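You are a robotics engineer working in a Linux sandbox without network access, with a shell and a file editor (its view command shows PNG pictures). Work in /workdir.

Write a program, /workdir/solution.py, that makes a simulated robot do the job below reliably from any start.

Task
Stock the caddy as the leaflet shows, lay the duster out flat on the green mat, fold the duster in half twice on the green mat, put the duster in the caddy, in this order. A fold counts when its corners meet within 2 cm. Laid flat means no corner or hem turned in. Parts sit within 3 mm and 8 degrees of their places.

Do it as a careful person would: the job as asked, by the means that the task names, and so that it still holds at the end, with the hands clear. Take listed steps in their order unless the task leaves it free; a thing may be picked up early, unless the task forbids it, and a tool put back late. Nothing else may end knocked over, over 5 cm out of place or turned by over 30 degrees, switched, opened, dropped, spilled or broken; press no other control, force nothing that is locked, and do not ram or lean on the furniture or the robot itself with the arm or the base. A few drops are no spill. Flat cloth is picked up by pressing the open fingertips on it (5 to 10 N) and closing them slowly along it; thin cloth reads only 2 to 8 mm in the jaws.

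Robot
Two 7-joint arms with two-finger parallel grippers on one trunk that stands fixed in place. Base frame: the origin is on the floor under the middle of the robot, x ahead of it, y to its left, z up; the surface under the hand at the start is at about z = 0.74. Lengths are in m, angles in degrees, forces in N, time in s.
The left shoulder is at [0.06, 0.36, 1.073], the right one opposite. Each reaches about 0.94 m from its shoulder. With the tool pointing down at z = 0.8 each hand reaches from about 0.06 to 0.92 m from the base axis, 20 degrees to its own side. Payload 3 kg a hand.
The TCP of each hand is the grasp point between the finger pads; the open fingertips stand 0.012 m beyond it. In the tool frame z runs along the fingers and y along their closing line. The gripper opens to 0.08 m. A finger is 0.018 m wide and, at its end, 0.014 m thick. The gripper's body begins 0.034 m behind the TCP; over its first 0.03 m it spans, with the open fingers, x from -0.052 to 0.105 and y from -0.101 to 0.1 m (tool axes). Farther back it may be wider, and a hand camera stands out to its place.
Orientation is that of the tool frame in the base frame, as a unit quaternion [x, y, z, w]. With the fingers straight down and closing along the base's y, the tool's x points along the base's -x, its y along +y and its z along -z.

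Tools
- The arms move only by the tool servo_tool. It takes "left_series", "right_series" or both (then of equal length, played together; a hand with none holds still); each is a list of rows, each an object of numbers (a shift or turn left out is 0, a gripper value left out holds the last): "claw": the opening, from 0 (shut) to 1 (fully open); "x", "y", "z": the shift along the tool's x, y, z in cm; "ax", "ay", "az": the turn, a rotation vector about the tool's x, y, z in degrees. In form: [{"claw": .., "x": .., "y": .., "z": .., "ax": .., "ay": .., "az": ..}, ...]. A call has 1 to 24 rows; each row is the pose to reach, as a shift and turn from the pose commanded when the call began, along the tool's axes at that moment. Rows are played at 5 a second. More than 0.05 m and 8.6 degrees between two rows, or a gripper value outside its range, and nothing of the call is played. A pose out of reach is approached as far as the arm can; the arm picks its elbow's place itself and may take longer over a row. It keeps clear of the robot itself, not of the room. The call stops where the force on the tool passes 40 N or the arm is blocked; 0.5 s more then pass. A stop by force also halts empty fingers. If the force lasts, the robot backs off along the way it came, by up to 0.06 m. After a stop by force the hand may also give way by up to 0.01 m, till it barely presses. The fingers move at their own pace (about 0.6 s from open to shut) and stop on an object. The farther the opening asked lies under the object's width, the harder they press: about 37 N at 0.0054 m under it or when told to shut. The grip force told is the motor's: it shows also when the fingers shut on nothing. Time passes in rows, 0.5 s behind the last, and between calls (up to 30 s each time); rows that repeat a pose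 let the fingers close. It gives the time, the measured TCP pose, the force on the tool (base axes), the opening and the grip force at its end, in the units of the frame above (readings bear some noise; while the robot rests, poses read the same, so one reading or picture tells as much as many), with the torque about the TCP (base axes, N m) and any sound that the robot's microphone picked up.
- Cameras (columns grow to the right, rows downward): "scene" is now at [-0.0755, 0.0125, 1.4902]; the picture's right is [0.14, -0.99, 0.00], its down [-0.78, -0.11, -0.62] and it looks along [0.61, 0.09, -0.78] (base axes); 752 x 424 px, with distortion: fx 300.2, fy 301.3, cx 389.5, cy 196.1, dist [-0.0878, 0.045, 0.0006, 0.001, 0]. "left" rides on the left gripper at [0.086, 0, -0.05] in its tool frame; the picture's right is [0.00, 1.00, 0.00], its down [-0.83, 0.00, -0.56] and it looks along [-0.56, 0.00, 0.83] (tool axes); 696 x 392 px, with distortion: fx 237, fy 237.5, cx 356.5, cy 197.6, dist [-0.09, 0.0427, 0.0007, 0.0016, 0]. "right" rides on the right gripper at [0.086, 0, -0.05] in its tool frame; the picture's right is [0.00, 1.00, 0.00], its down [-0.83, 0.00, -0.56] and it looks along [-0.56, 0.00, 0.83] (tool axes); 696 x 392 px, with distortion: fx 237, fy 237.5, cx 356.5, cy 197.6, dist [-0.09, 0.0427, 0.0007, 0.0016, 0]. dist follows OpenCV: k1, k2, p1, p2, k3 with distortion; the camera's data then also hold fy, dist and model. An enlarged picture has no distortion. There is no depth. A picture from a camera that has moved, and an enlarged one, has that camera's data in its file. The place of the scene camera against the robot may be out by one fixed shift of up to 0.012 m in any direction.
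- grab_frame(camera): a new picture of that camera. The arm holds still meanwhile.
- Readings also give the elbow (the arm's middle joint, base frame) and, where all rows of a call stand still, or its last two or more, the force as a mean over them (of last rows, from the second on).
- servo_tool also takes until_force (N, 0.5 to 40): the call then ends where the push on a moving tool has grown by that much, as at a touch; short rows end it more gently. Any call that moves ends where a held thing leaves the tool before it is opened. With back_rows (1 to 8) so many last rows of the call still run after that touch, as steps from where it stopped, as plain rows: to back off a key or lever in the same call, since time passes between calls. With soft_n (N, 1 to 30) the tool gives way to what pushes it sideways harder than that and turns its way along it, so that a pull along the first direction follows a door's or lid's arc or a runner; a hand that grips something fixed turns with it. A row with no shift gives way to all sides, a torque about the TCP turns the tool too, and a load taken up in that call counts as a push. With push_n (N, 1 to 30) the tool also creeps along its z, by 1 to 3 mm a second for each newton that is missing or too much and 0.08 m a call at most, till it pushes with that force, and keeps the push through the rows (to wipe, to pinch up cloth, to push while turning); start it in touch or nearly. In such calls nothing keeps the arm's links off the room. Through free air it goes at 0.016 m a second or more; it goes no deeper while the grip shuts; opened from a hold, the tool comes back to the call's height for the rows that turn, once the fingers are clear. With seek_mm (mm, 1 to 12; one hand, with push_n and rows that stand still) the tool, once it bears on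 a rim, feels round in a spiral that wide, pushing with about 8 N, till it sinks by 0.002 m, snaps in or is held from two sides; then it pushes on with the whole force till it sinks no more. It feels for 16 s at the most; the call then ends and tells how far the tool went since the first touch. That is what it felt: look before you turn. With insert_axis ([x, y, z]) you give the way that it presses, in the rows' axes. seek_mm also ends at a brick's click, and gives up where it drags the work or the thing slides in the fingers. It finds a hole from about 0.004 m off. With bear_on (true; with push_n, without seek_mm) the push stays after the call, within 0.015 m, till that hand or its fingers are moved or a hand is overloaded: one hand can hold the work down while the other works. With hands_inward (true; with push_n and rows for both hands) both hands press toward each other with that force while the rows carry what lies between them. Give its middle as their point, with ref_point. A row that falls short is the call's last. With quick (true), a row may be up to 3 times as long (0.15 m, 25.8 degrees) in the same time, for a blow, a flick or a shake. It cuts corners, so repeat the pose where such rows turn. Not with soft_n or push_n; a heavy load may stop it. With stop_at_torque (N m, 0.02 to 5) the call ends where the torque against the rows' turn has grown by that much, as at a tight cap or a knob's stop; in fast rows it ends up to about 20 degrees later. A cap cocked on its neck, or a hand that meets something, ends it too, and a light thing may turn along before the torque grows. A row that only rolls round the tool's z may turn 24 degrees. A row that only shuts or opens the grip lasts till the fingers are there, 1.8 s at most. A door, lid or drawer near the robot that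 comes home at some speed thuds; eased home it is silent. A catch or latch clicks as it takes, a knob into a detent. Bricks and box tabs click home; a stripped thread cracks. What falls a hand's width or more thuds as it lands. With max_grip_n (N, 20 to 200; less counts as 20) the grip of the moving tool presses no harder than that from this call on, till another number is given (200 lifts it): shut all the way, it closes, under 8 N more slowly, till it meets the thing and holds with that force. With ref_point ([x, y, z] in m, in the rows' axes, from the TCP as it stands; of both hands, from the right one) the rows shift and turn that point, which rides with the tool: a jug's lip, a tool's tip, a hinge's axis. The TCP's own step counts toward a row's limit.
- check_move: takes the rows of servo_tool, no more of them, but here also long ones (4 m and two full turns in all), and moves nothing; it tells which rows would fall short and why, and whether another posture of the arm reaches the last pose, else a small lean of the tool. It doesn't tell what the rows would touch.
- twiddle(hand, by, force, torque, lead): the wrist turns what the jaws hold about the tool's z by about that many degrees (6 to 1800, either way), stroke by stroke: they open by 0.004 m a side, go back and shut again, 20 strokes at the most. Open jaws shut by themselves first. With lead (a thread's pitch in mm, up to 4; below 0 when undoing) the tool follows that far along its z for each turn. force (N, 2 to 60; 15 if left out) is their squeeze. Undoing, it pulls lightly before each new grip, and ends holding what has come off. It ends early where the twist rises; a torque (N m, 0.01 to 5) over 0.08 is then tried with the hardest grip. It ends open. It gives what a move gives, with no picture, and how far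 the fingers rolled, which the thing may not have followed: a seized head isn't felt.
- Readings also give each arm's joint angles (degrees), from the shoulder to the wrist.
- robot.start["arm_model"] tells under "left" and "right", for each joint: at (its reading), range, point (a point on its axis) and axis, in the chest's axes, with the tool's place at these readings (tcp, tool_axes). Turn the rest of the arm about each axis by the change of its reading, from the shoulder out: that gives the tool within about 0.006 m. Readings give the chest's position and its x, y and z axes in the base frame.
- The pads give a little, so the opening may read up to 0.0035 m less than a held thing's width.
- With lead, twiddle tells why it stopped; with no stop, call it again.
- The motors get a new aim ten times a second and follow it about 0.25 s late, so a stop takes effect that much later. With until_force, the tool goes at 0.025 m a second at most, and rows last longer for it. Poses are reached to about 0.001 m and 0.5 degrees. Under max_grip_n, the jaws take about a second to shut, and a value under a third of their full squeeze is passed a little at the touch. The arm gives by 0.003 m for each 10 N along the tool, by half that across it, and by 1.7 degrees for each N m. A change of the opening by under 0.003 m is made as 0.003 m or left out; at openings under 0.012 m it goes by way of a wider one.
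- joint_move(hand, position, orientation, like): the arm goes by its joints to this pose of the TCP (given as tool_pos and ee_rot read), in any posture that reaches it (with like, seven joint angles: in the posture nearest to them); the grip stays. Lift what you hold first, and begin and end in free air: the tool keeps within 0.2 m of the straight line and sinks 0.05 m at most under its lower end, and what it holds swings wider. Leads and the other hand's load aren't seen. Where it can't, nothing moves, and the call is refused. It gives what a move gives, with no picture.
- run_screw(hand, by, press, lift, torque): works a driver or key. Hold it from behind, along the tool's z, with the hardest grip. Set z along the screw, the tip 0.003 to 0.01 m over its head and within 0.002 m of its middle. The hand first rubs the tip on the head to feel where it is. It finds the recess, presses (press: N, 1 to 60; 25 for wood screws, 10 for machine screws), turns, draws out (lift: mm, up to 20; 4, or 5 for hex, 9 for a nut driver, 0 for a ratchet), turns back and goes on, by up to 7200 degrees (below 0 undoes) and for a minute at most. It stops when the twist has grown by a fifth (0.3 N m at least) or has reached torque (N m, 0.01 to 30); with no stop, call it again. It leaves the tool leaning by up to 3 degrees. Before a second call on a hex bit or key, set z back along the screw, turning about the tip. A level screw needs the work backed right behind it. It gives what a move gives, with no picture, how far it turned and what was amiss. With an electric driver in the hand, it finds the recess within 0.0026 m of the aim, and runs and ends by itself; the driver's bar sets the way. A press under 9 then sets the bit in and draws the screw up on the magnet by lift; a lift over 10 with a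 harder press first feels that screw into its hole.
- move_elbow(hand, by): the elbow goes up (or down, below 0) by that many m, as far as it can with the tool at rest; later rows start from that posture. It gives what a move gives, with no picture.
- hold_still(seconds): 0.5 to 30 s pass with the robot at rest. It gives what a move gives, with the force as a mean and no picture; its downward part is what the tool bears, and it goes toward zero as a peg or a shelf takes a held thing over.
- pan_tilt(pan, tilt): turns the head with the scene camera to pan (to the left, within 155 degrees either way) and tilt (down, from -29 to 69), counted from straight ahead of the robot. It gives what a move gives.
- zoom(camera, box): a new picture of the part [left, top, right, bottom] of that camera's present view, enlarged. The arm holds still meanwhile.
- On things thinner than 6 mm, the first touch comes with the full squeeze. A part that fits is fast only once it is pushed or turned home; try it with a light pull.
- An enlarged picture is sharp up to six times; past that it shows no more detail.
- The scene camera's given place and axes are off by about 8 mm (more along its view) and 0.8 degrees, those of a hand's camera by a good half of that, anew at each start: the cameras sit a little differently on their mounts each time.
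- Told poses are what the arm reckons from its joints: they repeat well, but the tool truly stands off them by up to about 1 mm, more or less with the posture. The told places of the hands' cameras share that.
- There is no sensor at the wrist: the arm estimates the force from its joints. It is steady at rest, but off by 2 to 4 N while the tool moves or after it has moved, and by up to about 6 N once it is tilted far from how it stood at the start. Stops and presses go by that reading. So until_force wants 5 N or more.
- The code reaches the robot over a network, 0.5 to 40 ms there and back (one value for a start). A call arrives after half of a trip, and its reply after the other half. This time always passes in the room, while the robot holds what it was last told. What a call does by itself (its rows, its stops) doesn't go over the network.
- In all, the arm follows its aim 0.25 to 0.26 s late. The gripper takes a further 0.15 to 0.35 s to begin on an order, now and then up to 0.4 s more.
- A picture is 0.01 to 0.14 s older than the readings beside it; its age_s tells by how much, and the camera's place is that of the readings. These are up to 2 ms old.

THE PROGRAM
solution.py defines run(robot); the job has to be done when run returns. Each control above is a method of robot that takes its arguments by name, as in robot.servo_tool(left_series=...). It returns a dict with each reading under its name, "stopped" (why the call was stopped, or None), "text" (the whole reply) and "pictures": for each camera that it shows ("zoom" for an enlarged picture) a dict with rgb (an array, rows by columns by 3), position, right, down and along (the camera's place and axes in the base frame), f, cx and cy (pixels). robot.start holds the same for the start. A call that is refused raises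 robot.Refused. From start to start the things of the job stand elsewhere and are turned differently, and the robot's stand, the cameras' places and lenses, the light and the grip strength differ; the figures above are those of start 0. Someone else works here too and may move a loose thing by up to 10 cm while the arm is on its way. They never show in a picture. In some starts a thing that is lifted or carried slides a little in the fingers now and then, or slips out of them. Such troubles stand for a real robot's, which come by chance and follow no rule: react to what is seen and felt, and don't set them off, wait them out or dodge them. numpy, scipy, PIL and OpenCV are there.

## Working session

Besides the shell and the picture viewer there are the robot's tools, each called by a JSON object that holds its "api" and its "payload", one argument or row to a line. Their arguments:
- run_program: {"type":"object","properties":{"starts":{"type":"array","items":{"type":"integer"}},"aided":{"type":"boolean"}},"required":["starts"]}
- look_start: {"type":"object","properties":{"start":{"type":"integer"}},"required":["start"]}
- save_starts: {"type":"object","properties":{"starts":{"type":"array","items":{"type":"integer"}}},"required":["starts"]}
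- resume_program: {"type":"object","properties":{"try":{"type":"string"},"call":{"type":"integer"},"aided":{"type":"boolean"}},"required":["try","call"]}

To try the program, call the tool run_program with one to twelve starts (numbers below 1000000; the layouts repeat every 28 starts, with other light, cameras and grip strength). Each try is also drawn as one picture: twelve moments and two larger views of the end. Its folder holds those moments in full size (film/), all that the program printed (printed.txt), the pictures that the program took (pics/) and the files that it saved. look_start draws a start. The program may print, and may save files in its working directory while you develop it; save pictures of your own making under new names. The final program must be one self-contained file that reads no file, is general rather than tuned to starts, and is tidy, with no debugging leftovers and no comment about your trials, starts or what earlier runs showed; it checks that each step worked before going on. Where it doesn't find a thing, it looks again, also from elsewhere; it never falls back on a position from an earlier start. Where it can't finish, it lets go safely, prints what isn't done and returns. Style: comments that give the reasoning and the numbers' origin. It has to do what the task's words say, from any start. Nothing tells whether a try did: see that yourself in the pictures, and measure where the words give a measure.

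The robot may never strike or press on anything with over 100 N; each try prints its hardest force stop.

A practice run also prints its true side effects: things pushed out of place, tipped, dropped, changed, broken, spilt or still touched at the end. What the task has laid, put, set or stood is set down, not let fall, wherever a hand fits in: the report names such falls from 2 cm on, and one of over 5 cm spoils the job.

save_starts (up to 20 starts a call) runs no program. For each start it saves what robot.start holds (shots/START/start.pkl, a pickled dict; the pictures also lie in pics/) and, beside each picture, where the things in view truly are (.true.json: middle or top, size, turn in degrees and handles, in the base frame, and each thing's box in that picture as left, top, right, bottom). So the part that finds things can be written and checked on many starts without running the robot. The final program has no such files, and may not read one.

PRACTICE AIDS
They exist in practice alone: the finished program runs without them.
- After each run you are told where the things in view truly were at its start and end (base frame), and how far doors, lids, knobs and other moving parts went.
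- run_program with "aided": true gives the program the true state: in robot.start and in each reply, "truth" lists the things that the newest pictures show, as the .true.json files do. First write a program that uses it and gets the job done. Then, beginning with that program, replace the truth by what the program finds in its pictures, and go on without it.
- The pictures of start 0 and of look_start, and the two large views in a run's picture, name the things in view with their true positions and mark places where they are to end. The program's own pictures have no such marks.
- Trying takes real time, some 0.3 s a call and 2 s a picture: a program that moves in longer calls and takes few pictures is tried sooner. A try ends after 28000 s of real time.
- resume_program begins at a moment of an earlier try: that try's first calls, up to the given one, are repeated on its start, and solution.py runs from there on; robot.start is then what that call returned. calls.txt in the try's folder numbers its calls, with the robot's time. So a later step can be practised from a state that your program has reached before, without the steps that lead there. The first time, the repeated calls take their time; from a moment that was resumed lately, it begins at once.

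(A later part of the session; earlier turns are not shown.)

View /workdir/view/m.png

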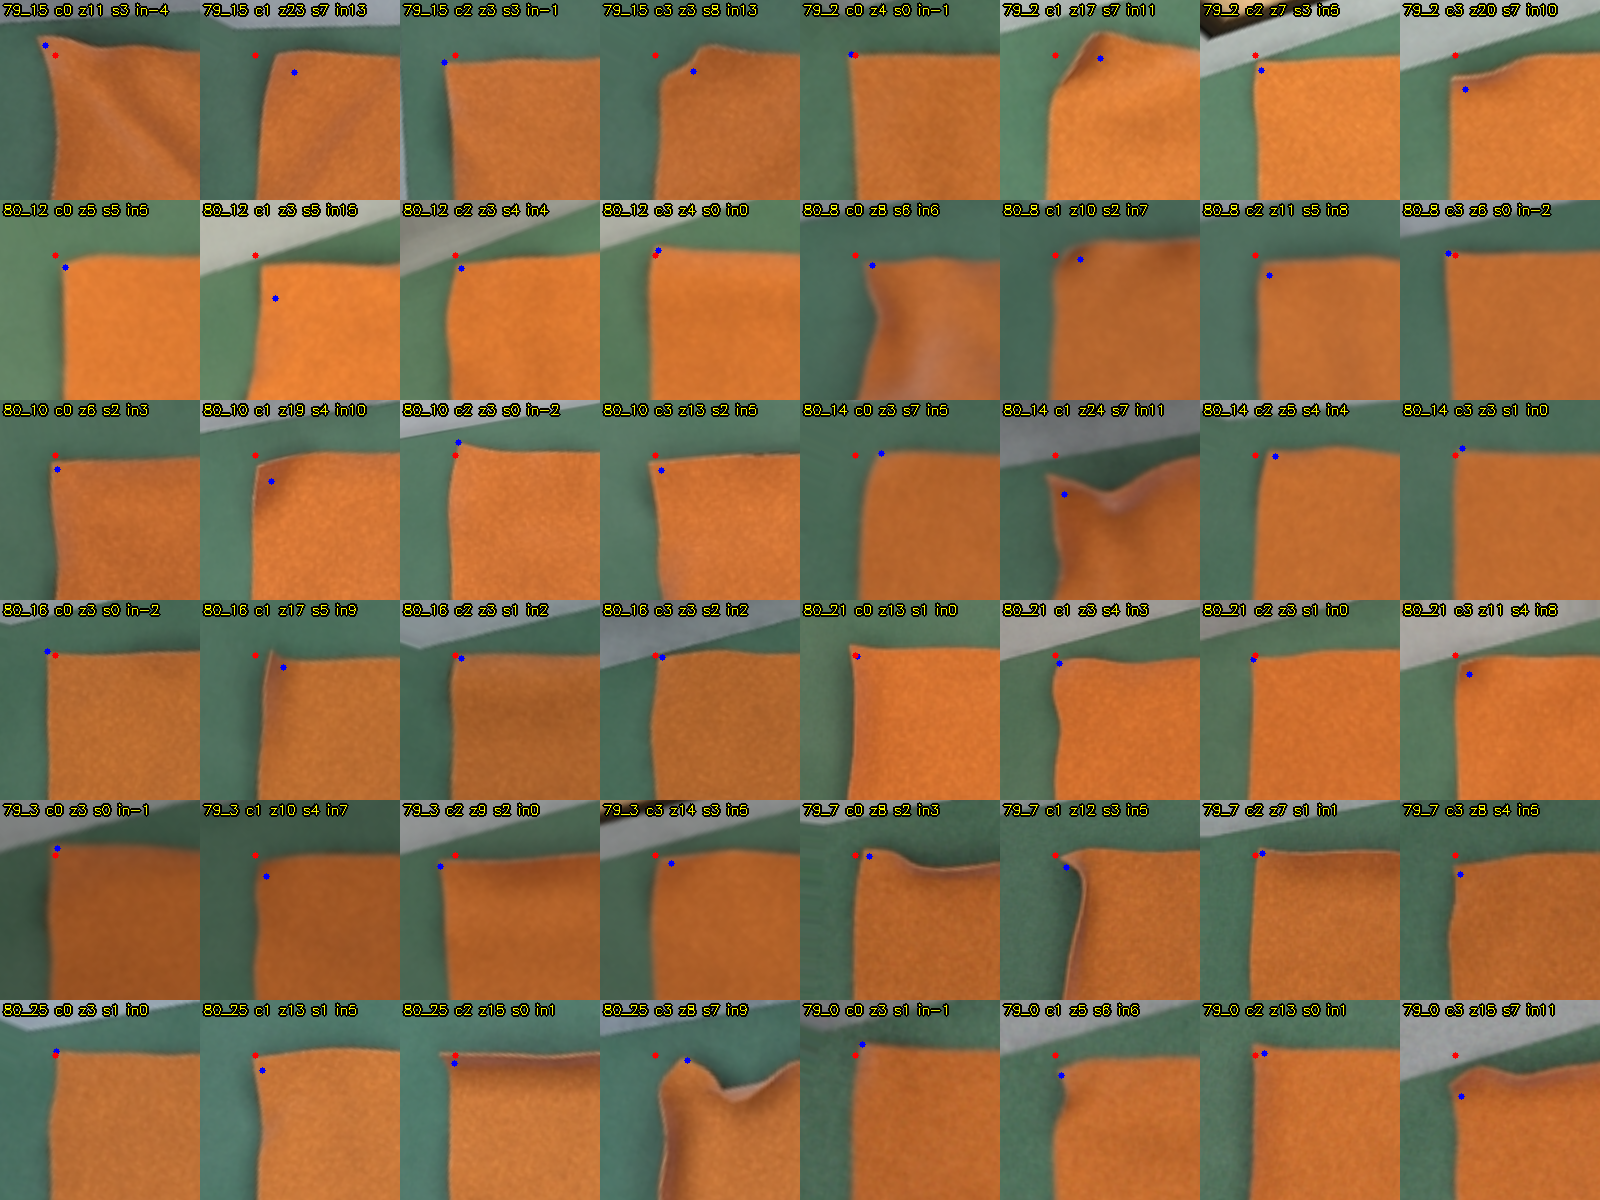

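```bash
cd /workdir && wc -l src/*.py dev/*.py | tail -60 && cat src/00_head.py src/10_geometry.py src/20_camera.py
```

```text
     9 dev/k7.py
    30 dev/k8.py
    43 dev/k9.py
     9 dev/kc.py
     7 dev/nv.py
    26 dev/offline.py
    14 dev/r1.py
     8 dev/rows.py
    14 dev/s1.py
    19 dev/s2.py
    50 dev/s3.py
    44 dev/s4.py
    29 dev/s5.py
    17 dev/sq.py
    17 dev/sum.py
    14 dev/t1.py
    13 dev/t10.py
    15 dev/t11.py
    19 dev/t12.py
    15 dev/t13.py
    12 dev/t2.py
    33 dev/t20.py
    18 dev/t21.py
    15 dev/t22.py
    12 dev/t23.py
    19 dev/t24.py
     7 dev/t25.py
    15 dev/t26.py
    28 dev/t27.py
    22 dev/t28.py
     6 dev/t29.py
    17 dev/t3.py
    14 dev/t30.py
    19 dev/t4.py
    23 dev/t40.py
    22 dev/t41.py
    13 dev/t42.py
    15 dev/t43.py
    14 dev/t44.py
    20 dev/t45.py
    24 dev/t5.py
    12 dev/t50.py
     8 dev/t51.py
    22 dev/t6.py
     8 dev/t60.py
    19 dev/t61.py
     6 dev/t62.py
    13 dev/t63.py
    12 dev/t64.py
    16 dev/t7.py
     5 dev/t8.py
    15 dev/t9.py
    23 dev/tab.py
    18 dev/tab2.py
    11 dev/tiles.py
    80 dev/w1.py
    10 dev/who.py
   183 dev/xlib.py
    16 dev/zv.py
  4226 total
"""Stock the guitar care caddy, then lay out, fold and stow the duster.

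Everything is worked out in the table's frame: its origin lies on the table top under the middle
of the green mat, x points away from the robot, y towards the caddy and z up. Lengths are in m and
angles in degrees, except that joint angles are in radians.
"""
import itertools
import math
from collections import namedtuple

import cv2
import numpy as np
from scipy import ndimage
from scipy.optimize import least_squares
from scipy.spatial.transform import Rotation, Slerp

HANDS = ("left", "right")
UP = np.array([0.0, 0.0, 1.0])

# From the robot's description.
TABLE_HEIGHT = 0.74
FULL_OPENING = 0.08
TIP = 0.012                                   # the fingertips stand this far beyond the TCP
CAMERA = np.array([0.086, 0.0, -0.05])        # a hand's camera in the tool frame
ROW_SHIFT, ROW_TURN, ROWS = 0.045, 7.8, 24    # a little under the limits of servo_tool

# Sizes of the things of the job, measured in close pictures and by touch.
MAT_HALF = np.array([0.16, 0.17])
MAT_TOP = 0.002
TABLE = np.array([[-0.18, -0.185], [0.47, 0.515]])   # its near right corner and its far left one
RIM = 0.03                                    # height of the caddy
FELT = 0.006                                  # height of the caddy's floor
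CADDY_HALF = np.array([0.128, 0.105])
SIDE = 0.25                                   # the duster is a square


class Unfinished(Exception):
    """A step of the job can't be done."""


# Colours relative to the grey of the table under the same light.
WHITE, BLACK, GRAPHITE = (1.2, 1.15, 1.1), (0.27, 0.26, 0.26), (0.42, 0.42, 0.43)
YELLOW, BRASS, RED, BLUE = (1.1, 0.85, 0.28), (0.8, 0.63, 0.3), (0.8, 0.3, 0.27), (0.33, 0.5, 0.8)
BLACK_TOP, WHITE_TOP = (BLACK, (0.48, 0.48, 0.48)), (WHITE, (1.6, 1.55, 1.5))
RED_TOP, BLUE_TOP = (RED, (1.3, 0.68, 0.64)), (BLUE, (0.6, 0.85, 1.25))
BORE = (0.19, 0.11, 0.03), (0.2, 0.17, 0.11), (0.6, 0.6, 0.6)

# The parts in the leaflet's order, which fills the row of holes from left to right. `hole` is the
# place along that row, `grip` the TCP's height over the part's foot, `top` the colours of its upper
# end, and `sections` its body and cap as (from height, to height, half width, colour).
Part = namedtuple("Part", "name hole grip square top sections")
PARTS = [
    Part("guitar polish bottle", 0.0820, 0.063, False, BLACK_TOP, [(0, 0.063, 0.016, WHITE), (0.0713, 0.090, 0.0098, BLACK)]),
    Part("fret oil bottle", 0.0408, 0.052, False, BLACK_TOP, [(0, 0.052, 0.013, YELLOW), (0.0584, 0.074, 0.008, BLACK)]),
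    Part("string wax stick", 0.0064, 0.058, False, RED_TOP, [(0, 0.068, 0.009, RED)]),
    Part("soundhole humidifier", -0.0253, 0.060, True, BLUE_TOP, [(0, 0.074, 0.0105, BLUE)]),
    Part("brass slide", -0.0600, 0.052, False, BORE, [(0, 0.060, 0.012, BRASS)]),
    Part("graphite tube", -0.0917, 0.056, False, WHITE_TOP, [(0, 0.038, 0.0075, GRAPHITE), (0.0426, 0.054, 0.0047, WHITE)]),
]
HOLE_ROW = 0.100                              # from the caddy's middle towards its far end
PLAY = 0.001                                  # a hole is this much wider than its part, each side


def girth(part):
    """Half the part's width."""
    return part.sections[0][2]


def stature(part):
    return part.sections[-1][1]

# ---------------------------------------------------------------------------------- geometry

def unit(v):
    return np.asarray(v, float) / np.linalg.norm(v)


def length(v):
    return float(np.linalg.norm(v))


def at(xy, z):
    return np.array([xy[0], xy[1], z], float)


def way(degrees):
    return np.array([math.cos(math.radians(degrees)), math.sin(math.radians(degrees))])


def heading(v):
    return math.degrees(math.atan2(v[1], v[0]))


def leftward(v):
    return np.array([-v[1], v[0]])


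def wrap(degrees, period=360):
    return (degrees + period / 2) % period - period / 2


def spin(degrees, axis=UP):
    return Rotation.from_rotvec(np.radians(degrees) * unit(axis)).as_matrix()


def angle_between(a, b):
    return math.degrees(Rotation.from_matrix(a.T @ b).magnitude())


def downward(side, lean=0.0):
    """Tool axes with the fingers down and the camera towards the heading `side`.

    `lean` tips the fingers towards the camera's side. It turns about the closing line, so both
    fingers stay level and can still grip an upright thing or press on the mat together."""
    return spin(side) @ spin(-lean, [0, 1, 0]) @ np.diag([1.0, -1.0, -1.0])


class Solid:
    """A box, or a cylinder along its third axis, that the arms keep clear of."""

    def __init__(self, centre, half, axes=np.eye(3), rod=False):
        self.centre, self.half, self.axes, self.rod = np.array(centre), np.array(half), axes, rod

    def distance(self, points):
        local = np.abs((points - self.centre) @ self.axes)
        if self.rod:
            local[..., 0] = local[..., 1] = np.hypot(local[..., 0], local[..., 1])
        out = local - self.half
        if self.rod:
            out = out[..., 1:]
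        return np.linalg.norm(np.maximum(out, 0), axis=-1) + np.minimum(out.max(-1), 0)


def block(x, y, top):
    """The box that stands on the table between these x and these y."""
    return Solid([np.mean(x), np.mean(y), top / 2], [np.ptp(x) / 2, np.ptp(y) / 2, top / 2])


# ----------------------------------------------------------------------------------- cameras

class View:
    """A picture with its camera's place and axes (right, down, along) and the table's grey in it."""

    def __init__(self, camera, picture, position, axes, grey, opening):
        self.camera, self.picture, self.position, self.axes, self.grey = camera, picture, position, axes, grey
        self.rgb = np.asarray(picture["rgb"], np.float32)
        self.focal = np.array([picture["f"], picture.get("fy", picture["f"])])
        self.middle = np.array([picture["cx"], picture["cy"]])
        self.dist = picture.get("dist", [0.0] * 5)
        self.shades = np.log(cv2.GaussianBlur(self.rgb, (0, 0), 0.6) / np.float32(grey) + 0.08)
        self.likenesses = {}
        self.opening = opening

    def pixels(self, points):
        """Where the points show in the picture, and whether they do."""
        local = (np.asarray(points) - self.position) @ self.axes
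        depth = np.maximum(local[..., 2], 1e-3)
        x, y = local[..., 0] / depth, local[..., 1] / depth
        k1, k2, p1, p2 = self.dist[:4]
        r2 = x * x + y * y
        k = 1 + k1 * r2 + k2 * r2 * r2
        uv = np.stack([x * k + 2 * p1 * x * y + p2 * (r2 + 2 * x * x),
                       y * k + p1 * (r2 + 2 * y * y) + 2 * p2 * x * y], -1) * self.focal + self.middle
        seen = (local[..., 2] > 0.02) & (uv >= 0).all(-1) & (uv <= np.array(self.rgb.shape[1::-1]) - 1).all(-1)
        if self.camera in HANDS:
            # The fingers, 0.105 from the camera, begin 17 degrees below its axis, and the body at 37.
            seen &= y < np.where(np.abs(x) < self.opening / 2 / 0.105, math.tan(math.radians(36)), math.tan(math.radians(15.5)))
        return uv, seen

    def colours(self, points, image=None):
        """The colours at these points (or the values of another image of the same size)."""
        image = self.rgb if image is None else image
        uv, seen = self.pixels(points)
        layers = image.reshape(image.shape[:2] + (-1,))
        values = np.stack([ndimage.map_coordinates(layers[..., i], [uv[..., 1], uv[..., 0]], order=1, mode="nearest")
                           for i in range(layers.shape[2])], -1)
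        return (values if image.ndim == 3 else values[..., 0]), seen

    def likeness(self, colour):
        """From 0 to 1 for each pixel. Shade changes brightness far more than hue, so hue counts more."""
        if colour not in self.likenesses:
            off = self.shades - np.log(np.float32(colour) + 0.08)
            light = off.mean(-1)
            hue = np.linalg.norm(off - light[..., None], axis=-1)
            coloured = np.ptp(colour) > 0.2 * max(colour)
            self.likenesses[colour] = 1 / (1 + (light / (0.55 if coloured else 0.35)) ** 4 + (hue / (0.22 if coloured else 0.1)) ** 4)
        return self.likenesses[colour]


def level_grid(centre, half, z, step):
    """Points on a level plane; rows run along x and columns along y."""
    half = np.broadcast_to(half, 2)
    x, y = (centre[i] + np.arange(-round(half[i] / step), round(half[i] / step) + 1) * step for i in (0, 1))
    return np.stack(np.broadcast_arrays(x[:, None], y[None, :], z), -1).astype(float)


def blobs(mask):
    """The connected parts of a mask, largest first."""
    labels, count = ndimage.label(mask)
    order = np.argsort(-np.bincount(labels.ravel(), minlength=count + 1)[1:])
    return (labels == i + 1 for i in order)


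def edge_offsets(view, points, normals, reach, signal, contrast, run=0.003):
    """How far along its normal from each point `signal` of the colour falls; NaN where it doesn't.

    The profile is averaged over `run` either way along the edge, against the grain of the picture."""
    steps = np.linspace(-reach, reach, 41)
    along = np.cross(normals, UP)[:, None, None] * np.linspace(-run, run, 5)[None, None, :, None]
    rgb, seen = view.colours(points[:, None, None] + normals[:, None, None] * steps[None, :, None, None] + along)
    profiles = signal(rgb).mean(2)
    offsets = np.full(len(points), np.nan)
    for i, profile in enumerate(profiles):
        inside, outside = np.median(profile[:7]), np.median(profile[-7:])
        level = profile - (inside + outside) / 2
        falls = np.flatnonzero((level[:-1] > 0) & (level[1:] <= 0))
        if seen[i].all() and inside - outside > contrast and len(falls) == 1:
            j = falls[0]
            offsets[i] = steps[j] + (steps[1] - steps[0]) * level[j] / (level[j] - level[j + 1])
    return offsets


def greenness(rgb):
    """High on the mat, and about nil on all that borders on it: grey table, wood, floor, duster."""
    return np.maximum(0, 2 * rgb[..., 1] - rgb[..., 0] - np.maximum(rgb[..., 0], rgb[..., 2]))


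def soften(misses):
    """Residuals whose squares grow ever more slowly beyond 1, so that stray points count little."""
    return np.sign(misses) * np.sqrt(np.log1p(misses ** 2))
```

```bash
cd /workdir && cat src/30_arm.py src/40_table.py
```

```text
# -------------------------------------------------------------------------------------- arms

def hand_points(opening):
    """Points on the outside of the gripper in the tool frame, close enough to meet a thin tube.

    The body is 0.064 thick; only its plug and the camera stand out to the told limits."""
    body = itertools.product(np.linspace(-0.032, 0.032, 6), np.linspace(-0.101, 0.101, 17), [-0.034])
    shoulders = itertools.product([-0.032, 0.032], np.linspace(-0.101, 0.101, 5), [-0.1])
    plug = itertools.product([-0.052], [-0.03, 0.0, 0.03], [-0.045, -0.1])
    camera = itertools.product([0.05, 0.065, 0.08, 0.093, 0.105], [-0.024, -0.008, 0.008, 0.024], [-0.034])
    profile = [(0, TIP), (0.007, TIP), (0.014, TIP), (0.014, -0.004), (0.021, -0.015), (0.028, -0.025)]
    fingers = [(x, s * (opening / 2 + y), z) for x in (-0.009, 0, 0.009) for s in (-1, 1) for y, z in profile]
    return np.array([*body, *shoulders, *plug, *camera, (0.112, 0, -0.07), *fingers])


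class Arm:
    """Kinematics of one arm from robot.start["arm_model"], for many postures at once."""

    # Balls that fill the hand and the wrist: x, y, z in the tool frame, and the radius.
    HAND_BALLS = np.array([[0, 0, -0.012, 0.026], [0.086, 0, -0.055, 0.028], [-0.035, 0, -0.075, 0.02]]
                          + [[0, y, -0.066, 0.036] for y in (-0.07, -0.035, 0, 0.035, 0.07)]
                          + [[0, 0, -0.13, 0.05], [0, 0, -0.185, 0.055], [0, 0, -0.24, 0.055]])
    RADII = np.r_[HAND_BALLS[:, 3], 0.075, 0.07, 0.065, 0.065, 0.08, 0.07, 0.07, 0.08]
    # The robot gives the wrist and the forearm's end this much more room, and may stall an arm for it.
    BERTHS = np.r_[[0] * len(HAND_BALLS), 0.042, 0.025, [0] * 6]

    def __init__(self, model, origin, axes):
        self.zero = np.radians(model["at"])
        self.low, self.high = np.radians(model["range"]).T
        self.points = np.array(model["point"]) @ axes.T + origin
        self.axes = np.array([unit(axes @ a) for a in model["axis"]])
        self.tcp = axes @ model["tcp"] + origin
        self.tool = Rotation.from_matrix(axes @ np.transpose(model["tool_axes"])).as_matrix()
        self.shoulder = self.points[0]

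    def forward(self, q):
        """TCP, tool axes, and the point and axis of each joint."""
        turn, shift = np.tile(np.eye(3), (len(q), 1, 1)), np.zeros((len(q), 3))
        points, axes = np.zeros((2, len(q), 7, 3))
        for i in range(7):
            points[:, i], axes[:, i] = turn @ self.points[i] + shift, turn @ self.axes[i]
            cross, by = np.cross(np.eye(3), self.axes[i]), (q[:, i] - self.zero[i])[:, None, None]
            turn = turn @ (np.eye(3) + np.sin(by) * cross + (1 - np.cos(by)) * (cross @ cross))
            shift = points[:, i] - turn @ self.points[i]
        return turn @ self.tcp + shift, turn @ self.tool, points, axes

    def guess(self, p, R):
        """The elbow-up posture, swung towards p and rolled towards R."""
        q = np.tile(np.radians([0.0, 15, 0, 125, 0, 40, 0]), (len(p), 1))
        tcp, tool, _, axes = (a[0] for a in self.forward(q[:1]))
        out = p - self.shoulder
        swing = wrap(np.degrees(np.arctan2(out[:, 1], out[:, 0])) - heading(tcp - self.shoulder))
        roll = np.degrees(np.arctan2(R[:, 1, 1], R[:, 0, 1])) - heading(tool[:, 1]) - swing
        middle = np.degrees(self.low[6] + self.high[6]) / 2
        q[:, 0] = np.radians(swing * np.sign(axes[0, 2]))
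        q[:, 6] = np.radians(middle + wrap(roll * np.sign(axes[6, 2]) - middle))
        return q

    def solve(self, p, R, q, steps=12):
        """Postures near q that bring the tool to p and R, and by how much they miss.

        Damped least squares; the spare freedom keeps the elbow upright, as the robot does."""
        for _ in range(steps):
            q = np.clip(q, self.low, self.high)
            tcp, tool, points, axes = self.forward(q)
            miss = np.c_[p - tcp, 0.3 * Rotation.from_matrix(R @ tool.transpose(0, 2, 1)).as_rotvec()]
            J = np.concatenate([np.cross(axes, tcp[:, None] - points), 0.3 * axes], 2).transpose(0, 2, 1)
            wish = -0.3 * q * [0, 0, 1, 0, 0, 0, 0]
            step = np.linalg.solve(J @ J.transpose(0, 2, 1) + 3e-4 * np.eye(6), miss[..., None] - J @ wish[..., None])
            step = (J.transpose(0, 2, 1) @ step)[..., 0] + wish
            q = q + step / np.maximum(1, np.abs(step).max(1) / 0.4)[:, None]
        return np.clip(q, self.low, self.high), np.linalg.norm(miss, axis=1)

    def strain(self, q):
        """0 in the free range; 1 for each joint at its limit or for an elbow all but straight."""
        low = np.where(np.arange(7) == 3, np.radians(30), self.low)
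        room = np.degrees(np.minimum(q - low, self.high - q)) / [15, 15, 15, 9, 15, 15, 20]
        return (np.maximum(0, 1 - room) ** 2).sum(-1)

    def balls(self, q):
        """Centres of the balls that fill the arm, from the fingers up to the shoulder."""
        tcp, tool, points, _ = self.forward(q)
        shoulder, upper, elbow, wrist = points[:, 0], points[:, 2], points[:, 3], points[:, 5]
        links = [wrist + (elbow - wrist) * f for f in (0, 0.25, 0.5, 0.75, 1)]
        links += [shoulder + (upper - shoulder) * f for f in (0.8, 0.4, 0)]
        return np.concatenate([tcp[:, None] + self.HAND_BALLS[:, :3] @ tool.transpose(0, 2, 1), np.stack(links, 1)], 1)


def arms_apart(balls, others):
    """The gap between two arms for each pair of postures, and what the berths leave of it."""
    gaps = np.linalg.norm(balls[:, :, None] - others[:, None], axis=-1) - Arm.RADII[:, None] - Arm.RADII
    return gaps.min((1, 2)), (gaps - np.maximum(Arm.BERTHS[:, None], Arm.BERTHS)).min((1, 2))


def other(hand):
    return HANDS[hand == "left"]


class Rig:
    """The robot as seen from the table: readings, pictures, planning and moves."""

    def __init__(self, robot):
        self.robot, self.last = robot, robot.start
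        self.mounts = {hand: np.zeros(6) for hand in HANDS}   # each camera's shift and turn off its told place
        self.greys = {camera: np.full(3, 140.0) for camera in HANDS + ("scene",)}
        self.loads = {hand: np.zeros((0, 3)) for hand in HANDS}   # points of what a hand holds, in its frame
        self.solids = {}
        self.set_frame(np.array([0, 0, TABLE_HEIGHT]), np.eye(3))

    def set_frame(self, origin, axes):
        self.origin, self.axes = origin, axes
        start = self.robot.start
        chest = axes.T @ (start["chest position"] - origin), axes.T @ np.transpose(start["chest axes"])
        self.arms = {hand: Arm(start["arm_model"][hand], *chest) for hand in HANDS}

    def shift_frame(self, shift, turn):
        self.set_frame(self.origin + self.axes @ shift, self.axes @ spin(turn))

    def call(self, name, **arguments):
        try:
            reply = getattr(self.robot, name)(**arguments)
        except self.robot.Refused as refusal:
            return {"stopped": "refused: %s" % refusal}
        if "left_tool_pos" in reply:
            self.last = reply
        return reply

    # Readings and pictures.

    def pose(self, hand):
        return (self.axes.T @ (self.last[hand + "_tool_pos"] - self.origin),
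                self.axes.T @ Rotation.from_quat(self.last[hand + "_ee_rot"]).as_matrix())

    def joints(self, hand):
        return np.radians(self.last[hand + "_joint angles"])[None]

    def opening(self, hand):
        return self.last[hand + "_width"]

    def force(self, hand):
        return self.axes.T @ self.last[hand + "_ft_force"]

    def view(self, camera, picture):
        position = self.axes.T @ (picture["position"] - self.origin)
        axes = self.axes.T @ np.stack([picture[k] for k in ("right", "down", "along")], 1)
        if camera in HANDS:
            mount = self.mounts[camera]
            position, axes = position + axes @ mount[:3], axes @ Rotation.from_rotvec(mount[3:]).as_matrix()
        return View(camera, picture, position, axes, self.greys[camera], self.opening(camera) if camera in HANDS else 0)

    def look(self, camera):
        return self.view(camera, self.call("grab_frame", camera=camera)["pictures"][camera])

    def zoom(self, view, points):
        """An enlargement of the part of `view` that holds these points."""
        uv = view.pixels(np.reshape(points, (-1, 3)))[0]
        size = np.array(view.rgb.shape[1::-1])
        low = np.clip(uv.min(0), 0, size - 20)
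        box = np.r_[low, np.clip(uv.max(0), low + 20, size)]
        return self.view(view.camera, self.call("zoom", camera=view.camera, box=box.tolist())["pictures"]["zoom"])

    # Planning.

    def clearance(self, hand, q, opening, ignore=()):
        """For each posture, the smallest gap between this arm and the things in the room."""
        arm = self.arms[hand]
        tcp, tool = arm.forward(q)[:2]
        points = tcp[:, None] + np.r_[hand_points(opening), self.loads[hand]] @ tool.transpose(0, 2, 1)
        balls = arm.balls(q)[:, 8:-3]
        gap = np.full(len(q), 0.1)
        for name, solid in self.solids.items():
            if name not in ignore:
                gap = np.minimum(gap, (solid.distance(balls) - arm.RADII[8:-3]).min(1))
                near = solid.distance(tcp) < 0.2
                gap[near] = np.minimum(gap[near], solid.distance(points[near]).min(1))
        return gap

    def weigh(self, hand, paths, opening=FULL_OPENING, ignore=(), start=None):
        """Cost and postures of each path (a list of poses); a cost over 10 rules a path out.

        The cost rises to 5.5 as joints near their limits, and to 10 as a gap shrinks from 25 mm to nil."""
        arm = self.arms[hand]
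        P, R = (np.array([[pose[i] for pose in path] for path in paths]) for i in (0, 1))
        q = arm.guess(P[:, 0], R[:, 0]) if start is None else np.repeat(start, len(P), 0)
        postures, cost = [], np.zeros(len(P))
        for k in range(P.shape[1]):
            q, miss = arm.solve(P[:, k], R[:, k], q, 12 if k else 25)
            tight = np.maximum(0, 1 - self.clearance(hand, q, opening, ignore) / 0.025)
            cost = np.maximum(cost, 5.5 * np.tanh(1.3 * arm.strain(q)) + 3000 * np.maximum(0, miss - 0.001) + 10 * tight ** 2)
            postures.append(q)
        return cost, np.stack(postures, 1)

    def effort(self, hand, q):
        """A small cost for how far the joints have to go to these postures."""
        return 0.2 * np.abs(q - self.joints(hand)).max(-1)

    # Moves.

    def play(self, tracks, **options):
        """Send rows of (position, axes, opening or None) for one hand or both; None unless stopped."""
        for first in range(0, max(map(len, tracks.values())), ROWS):
            series = {}
            for hand, track in tracks.items():
                p0, R0 = self.pose(hand)
                if length(track[first][0] - p0) > 0.049 or angle_between(track[first][1], R0) > 8.4:
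                    return "the %s arm has fallen short" % hand
                series[hand + "_series"] = rows = []
                for p, R, opening in track[first:first + ROWS]:
                    step = np.r_[100 * R0.T @ (p - p0), Rotation.from_matrix(R0.T @ R).as_rotvec(degrees=True)]
                    rows.append(dict(zip(("x", "y", "z", "ax", "ay", "az"), step.tolist())))
                    if opening is not None:
                        rows[-1]["claw"] = float(np.clip(opening / FULL_OPENING, 0, 1))
            stopped = self.call("servo_tool", **series, **options)["stopped"]
            if stopped:
                return stopped
        return None

    def glide(self, paths, speed=0.2, opening=None, ease=2, rest=0, **options):
        """Go through the poses of each hand's path in step, gathering speed over `ease` rows."""
        paths = {hand: [self.pose(hand)] + list(path) for hand, path in paths.items()}
        spans = np.max([[max(length(b[0] - a[0]) / min(speed / 5, ROW_SHIFT), angle_between(a[1], b[1]) / ROW_TURN, 1e-3)
                         for a, b in zip(path, path[1:])] for path in paths.values()], 0)
        marks = np.r_[0, np.cumsum(spans)]
        count = math.ceil(marks[-1]) + 2 * (ease - 1)
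        pace = np.minimum(ease, np.minimum(np.arange(1, count + 1), np.arange(count, 0, -1)))
        times = np.minimum(np.cumsum(pace) / pace.sum(), 1) * marks[-1]
        times = np.r_[times, [marks[-1]] * rest]
        tracks = {}
        for hand, path in paths.items():
            positions = np.stack([np.interp(times, marks, [p[i] for p, _ in path]) for i in range(3)], 1)
            axes = Slerp(marks, Rotation.from_matrix([R for _, R in path]))(times).as_matrix()
            tracks[hand] = [(p, R, opening) for p, R in zip(positions, axes)]
        return self.play(tracks, **options)

    def route(self, hand, goal, posture, floor=0.0, opening=FULL_OPENING):
        """Poses that lead to the goal over everything in the way, and their smallest gap.

        The hand rises, crosses as the joints would (which keeps the wrist's roll in range and the
        hand off its own shoulder) and comes down. The lowest crossing with room to spare is taken;
        if there is none, as along the wall, the hand is drawn in towards its shoulder on the way."""
        arm, (p, R), least, best = self.arms[hand], self.pose(hand), np.inf, None
        others = self.arms[other(hand)].balls(self.joints(other(hand)))
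        for pull, height in itertools.product((0, 0.08, 0.16), floor + np.array([0, 0.03, 0.06, 0.1, 0.14, 0.19, 0.24, 0.3, 0.36])):
            ends = np.array([at(p, max(p[2], height)), at(goal[0], max(goal[0][2], height))])
            q = arm.solve(ends, np.array([R, goal[1]]), np.r_[self.joints(hand), posture[None]])[0]
            share = np.linspace(0, 1, 13)[:, None]
            q = q[0] + (q[1] - q[0]) * share
            tcp, tool = arm.forward(q)[:2]
            tcp += pull * np.minimum(1, 4 * np.minimum(share, 1 - share)) * unit(arm.shoulder - ends.mean(0))
            tcp[:, 2] = ends[0, 2] + (ends[1, 2] - ends[0, 2]) * share[:, 0]
            q, miss = arm.solve(tcp, tool, q, 6)
            gaps = np.minimum(self.clearance(hand, q, opening), arms_apart(arm.balls(q), others)[1])
            gaps -= 3 * miss
            want = length(np.maximum(0, 0.025 - gaps))
            if want < least - 0.002:
                least, best = want, (list(zip(tcp, tool)) + [goal], gaps.min())
            if not want:
                break
        return best

    def travel(self, hand, goal, posture=None, floor=0.0, opening=None, speed=0.22, alone=True):
        """Bring the tool to the goal through free air. The other arm makes way: at once if this one
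        is to work alone, and else if it has to."""
        if posture is None:
            posture = self.weigh(hand, [[goal]])[1][0, 0]
        for attempt in range(3):
            span = max(self.opening(hand), opening or 0)
            path, gap = self.route(hand, goal, posture, floor, span)
            if (alone or gap < 0.015 or attempt) and not self.parked(other(hand)) and not len(self.loads[other(hand)]):
                self.park(other(hand))
                path = self.route(hand, goal, posture, floor, span)[0]
            if "left the tool" in (self.glide({hand: path}, speed, opening) or ""):
                return False
            if self.reached(hand, goal):
                return True
        return False

    def reached(self, hand, goal, within=0.005):
        p, R = self.pose(hand)
        return length(p - goal[0]) < within and angle_between(R, goal[1]) < 3

    def parking(self, hand):
        """A pose out to the arm's own side, higher than the leaflets, the tallest things about, and
        far enough out for the upper arm to lean forward: upright, the shoulder's joints may swap roles."""
        swing = heading(self.axes[0]) + (60 if hand == "left" else -60)
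        return at(self.arms[hand].shoulder[:2] + 0.62 * way(swing), 0.32), downward(swing + 180)

    def parked(self, hand):
        return length(self.pose(hand)[0] - self.parking(hand)[0]) < 0.03

    def park(self, hand):
        goal = self.parking(hand)
        for attempt in range(3):
            if self.parked(hand):
                break
            if attempt:
                # The robot stalls an arm that is too near the other one, till the hands part.
                (p, R), (q, S) = self.pose(hand), self.pose(other(hand))
                away = at(0.04 * unit((p - q)[:2]), 0.02)
                self.glide({hand: [(p + away, R)], other(hand): [(q + away * [-1, -1, 1], S)]}, 0.1)
            posture = self.weigh(hand, [[goal]])[1][0, 0]
            self.glide({hand: self.route(hand, goal, posture, opening=self.opening(hand))[0]}, 0.22)
            self.straighten(hand, 0.6)

    def straighten(self, hand, within):
        """Set the elbow upright again, as the plans have it, if it has wandered and there is room."""
        q = self.joints(hand)
        upright = self.weigh(hand, [[self.pose(hand)]])[1][0]
        between = q + (upright - q) * np.linspace(0, 1, 9)[:, None]
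        if np.abs(upright - q).max() > within and self.clearance(hand, between, self.opening(hand)).min() > 0.04:
            self.call("joint_move", hand=hand, position=self.last[hand + "_tool_pos"], orientation=self.last[hand + "_ee_rot"],
                      like=np.degrees(upright[0]).tolist())

    def set_opening(self, hands, opening, rows=4):
        """The fingers begin up to 0.75 s late, so the pose is repeated till they are there."""
        rows = [{"claw": float(opening / FULL_OPENING)}] * rows
        return self.call("servo_tool", **{hand + "_series": rows for hand in hands})["stopped"]


def vantage(target, distance, side, lean):
    """The tool's pose from which its camera has the target in the middle of its free field.

    That field runs from the picture's top (-6 degrees off the tool's z) to the fingers (50)."""
    R = downward(side, lean)
    sight = R @ [-math.sin(math.radians(22)), 0, math.cos(math.radians(22))]
    return np.asarray(target) - distance * sight - R @ CAMERA, R


def look_from(rig, hands, target, distance, sides=range(0, 360, 15), leans=(22, 10, 0), opening=None):
    """Look at the target from the first of the leans that comes easily to one of these hands."""
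    options = []
    for hand in hands:
        poses = [vantage(target, distance, side, lean) for lean in leans for side in sides]
        cost, q = rig.weigh(hand, [[pose] for pose in poses])
        cost += rig.effort(hand, q[:, 0]) + 0.8 * np.repeat(np.arange(len(leans)), len(sides))
        i = np.argmin(cost)
        options.append((cost[i], hand, poses[i], q[i, 0]))
    _, hand, pose, posture = min(options, key=lambda option: option[0])
    rig.park(other(hand))
    rig.travel(hand, pose, posture, opening=opening)
    return rig.look(hand)


# --------------------------------------------------------------------------------- the table

def mat_in(view):
    """Middle and heading of the mat in a picture of the room, or None."""
    step = 0.004
    grid = level_grid([0.5, 0], [0.55, 0.9], MAT_TOP, step)
    rgb, seen = view.colours(grid)
    green = ndimage.binary_opening(seen & (greenness(rgb) > 0.1 * rgb.sum(-1)), iterations=2)
    for blob in itertools.islice(blobs(green), 3):
        corners = cv2.boxPoints(cv2.minAreaRect(grid[blob][:, :2].astype(np.float32))).astype(float)
        sides = corners[1] - corners[0], corners[2] - corners[1]
        if all(0.28 < length(side) < 0.38 for side in sides) and blob.sum() * step ** 2 > 0.06:
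            # Of the mat's four headings, the table's x is the one that points away from the robot.
            middle = corners.mean(0)
            return middle, heading(middle) + wrap(heading(sides[0]) - heading(middle), 90)
    return None


def find_table(rig):
    """Set the table's frame roughly, from the head's camera."""
    found = mat_in(rig.view("scene", rig.robot.start["pictures"]["scene"]))
    for pan in (0, 30, -30, 60, -60):
        if found:
            break
        for hand in HANDS:
            rig.park(hand)
        rig.call("pan_tilt", pan=pan, tilt=52)
        found = mat_in(rig.look("scene"))
    if not found:
        raise Unfinished("the green mat is nowhere to be seen")
    rig.shift_frame(at(found[0], 0), found[1])
    keep_out(rig)


def keep_out(rig):
    """Behind the table stands the wall, and the benches to either side carry other people's work
    and leaflets; on the right it is an amplifier, low at its near corner. Until the caddy's half of
    the table has been looked at, it counts as full up to the height of the tallest part."""
    rig.solids.update({"wall": block([0.47, 0.6], [-1.5, 1.5], 1.5),
                       "chassis": block([0.106, 0.47], [-1.5, -0.225], 0.05),
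                       "valves": block([0.09, 0.47], [-1.5, -0.29], 0.16),
                       "transformer": block([0.18, 0.47], [-1.5, -0.23], 0.13),
                       "right leaflet": block([0.29, 0.47], [-1.5, -0.2], 0.275),
                       "left bench": block([-0.2, 0.47], [0.56, 1.5], 0.05),
                       "left leaflet": block([0.25, 0.47], [0.56, 1.5], 0.275),
                       "leaflet": block([0.185, 0.47], [0.05, 0.53], 0.275),
                       "unseen": block([-0.2, 0.47], [0.18, 0.56], 0.1)})


def mat_edges(view, reach):
    """Points of the mat's outline that show in the view, each with its side's outward normal."""
    normals = np.repeat([[1.0, 0, 0], [0, 1, 0], [-1, 0, 0], [0, -1, 0]], 20, 0)
    along = np.cross(UP, normals) * np.tile(np.linspace(-0.92, 0.92, 20), 4)[:, None]
    points = (normals + along) * at(MAT_HALF, 0) + MAT_TOP * UP
    offsets = edge_offsets(view, points, normals, reach, greenness, 20)
    found = np.isfinite(offsets)
    return (points + normals * offsets[:, None])[found], normals[found]


def fit_mount(views, mount, reach, move_mat):
    """The camera's shift and turn, and the mat's, that best line up the mat's edges in all views."""
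    sights = []
    for view in views:
        points, normals = mat_edges(view, reach)
        sights.append((view, (points - view.position) @ view.axes, normals))
    # Expected errors: the camera's as told; the mat's as left by the head's camera.
    spread = np.r_[[0.005] * 3, [0.01] * 3, [0.02, 0.02, 2.0] if move_mat else [3e-4, 3e-4, 0.05]]

    def misses(x):
        out = []
        for view, rays, normals in sights:
            origin = view.position + view.axes @ x[:3] - at(x[6:8], 0)
            rays = rays @ (view.axes @ Rotation.from_rotvec(x[3:6]).as_matrix()).T
            points = (origin + rays * ((MAT_TOP - origin[2]) / rays[:, 2:])) @ spin(x[8])
            out.append((points * normals).sum(1) - np.abs(normals[:, :2]) @ MAT_HALF)
        return np.concatenate(out)

    x = least_squares(lambda x: np.r_[soften(misses(x) / (reach / 6)), (x + np.r_[mount, 0, 0, 0]) / spread],
                      np.zeros(9), x_scale=spread).x
    return x, np.abs(misses(x))


def calibrate(rig, hand, move_mat):
    """Find how a hand's camera really sits, from views of the mat with the wrist rolled widely.

    The told place is out by some 5 mm, which is more than the play of the parts in their holes."""
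    for far in (0.36, 0.32, 0.40):
        # Far views tell the camera's turn; near ones, of one corner from both sides, tell its shift.
        tours = [[vantage([0, -0.06, 0], far, side - roll, 0), vantage(corner, 0.18, side - roll, 0), vantage([0, 0, 0], far, side, 15),
                  vantage(corner, 0.18, side + roll, 0), vantage([0, 0.12, 0], far, side + roll, 0)]
                 for side in range(0, 360, 20) for roll in (-75, 75) for corner in ([-0.13, -0.14, 0], [0.13, 0.14, 0], [-0.13, 0.14, 0])]
        cost, q = rig.weigh(hand, tours)
        best = np.argmin(cost + rig.effort(hand, q[:, 0]))
        views = []
        for pose, posture in zip(tours[best], q[best]):
            rig.travel(hand, pose, posture, opening=FULL_OPENING)
            views.append(rig.look(hand))
        for reach in (0.04, 0.015, 0.006, 0.005):
            x, misses = fit_mount(views, rig.mounts[hand], reach, move_mat)
            rig.mounts[hand] = rig.mounts[hand] + x[:6]
            if move_mat:
                rig.shift_frame(at(x[6:8], 0), x[8])
            views = [rig.view(hand, view.picture) for view in views]
        if len(misses) > 110 and np.median(misses) < 0.001:
            # The table is lighter than the mat by these factors, whatever the camera's colour cast.
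            rgb, seen = views[2].colours(level_grid([0, 0], MAT_HALF, MAT_TOP, 0.01))
            rig.greys[hand] = np.median(rgb[seen & (greenness(rgb) > 20)], 0) * [1.75, 1.27, 1.56]
            return [rig.view(hand, view.picture) for view in views]
    raise Unfinished("the %s camera can't be lined up with the mat" % hand)
```

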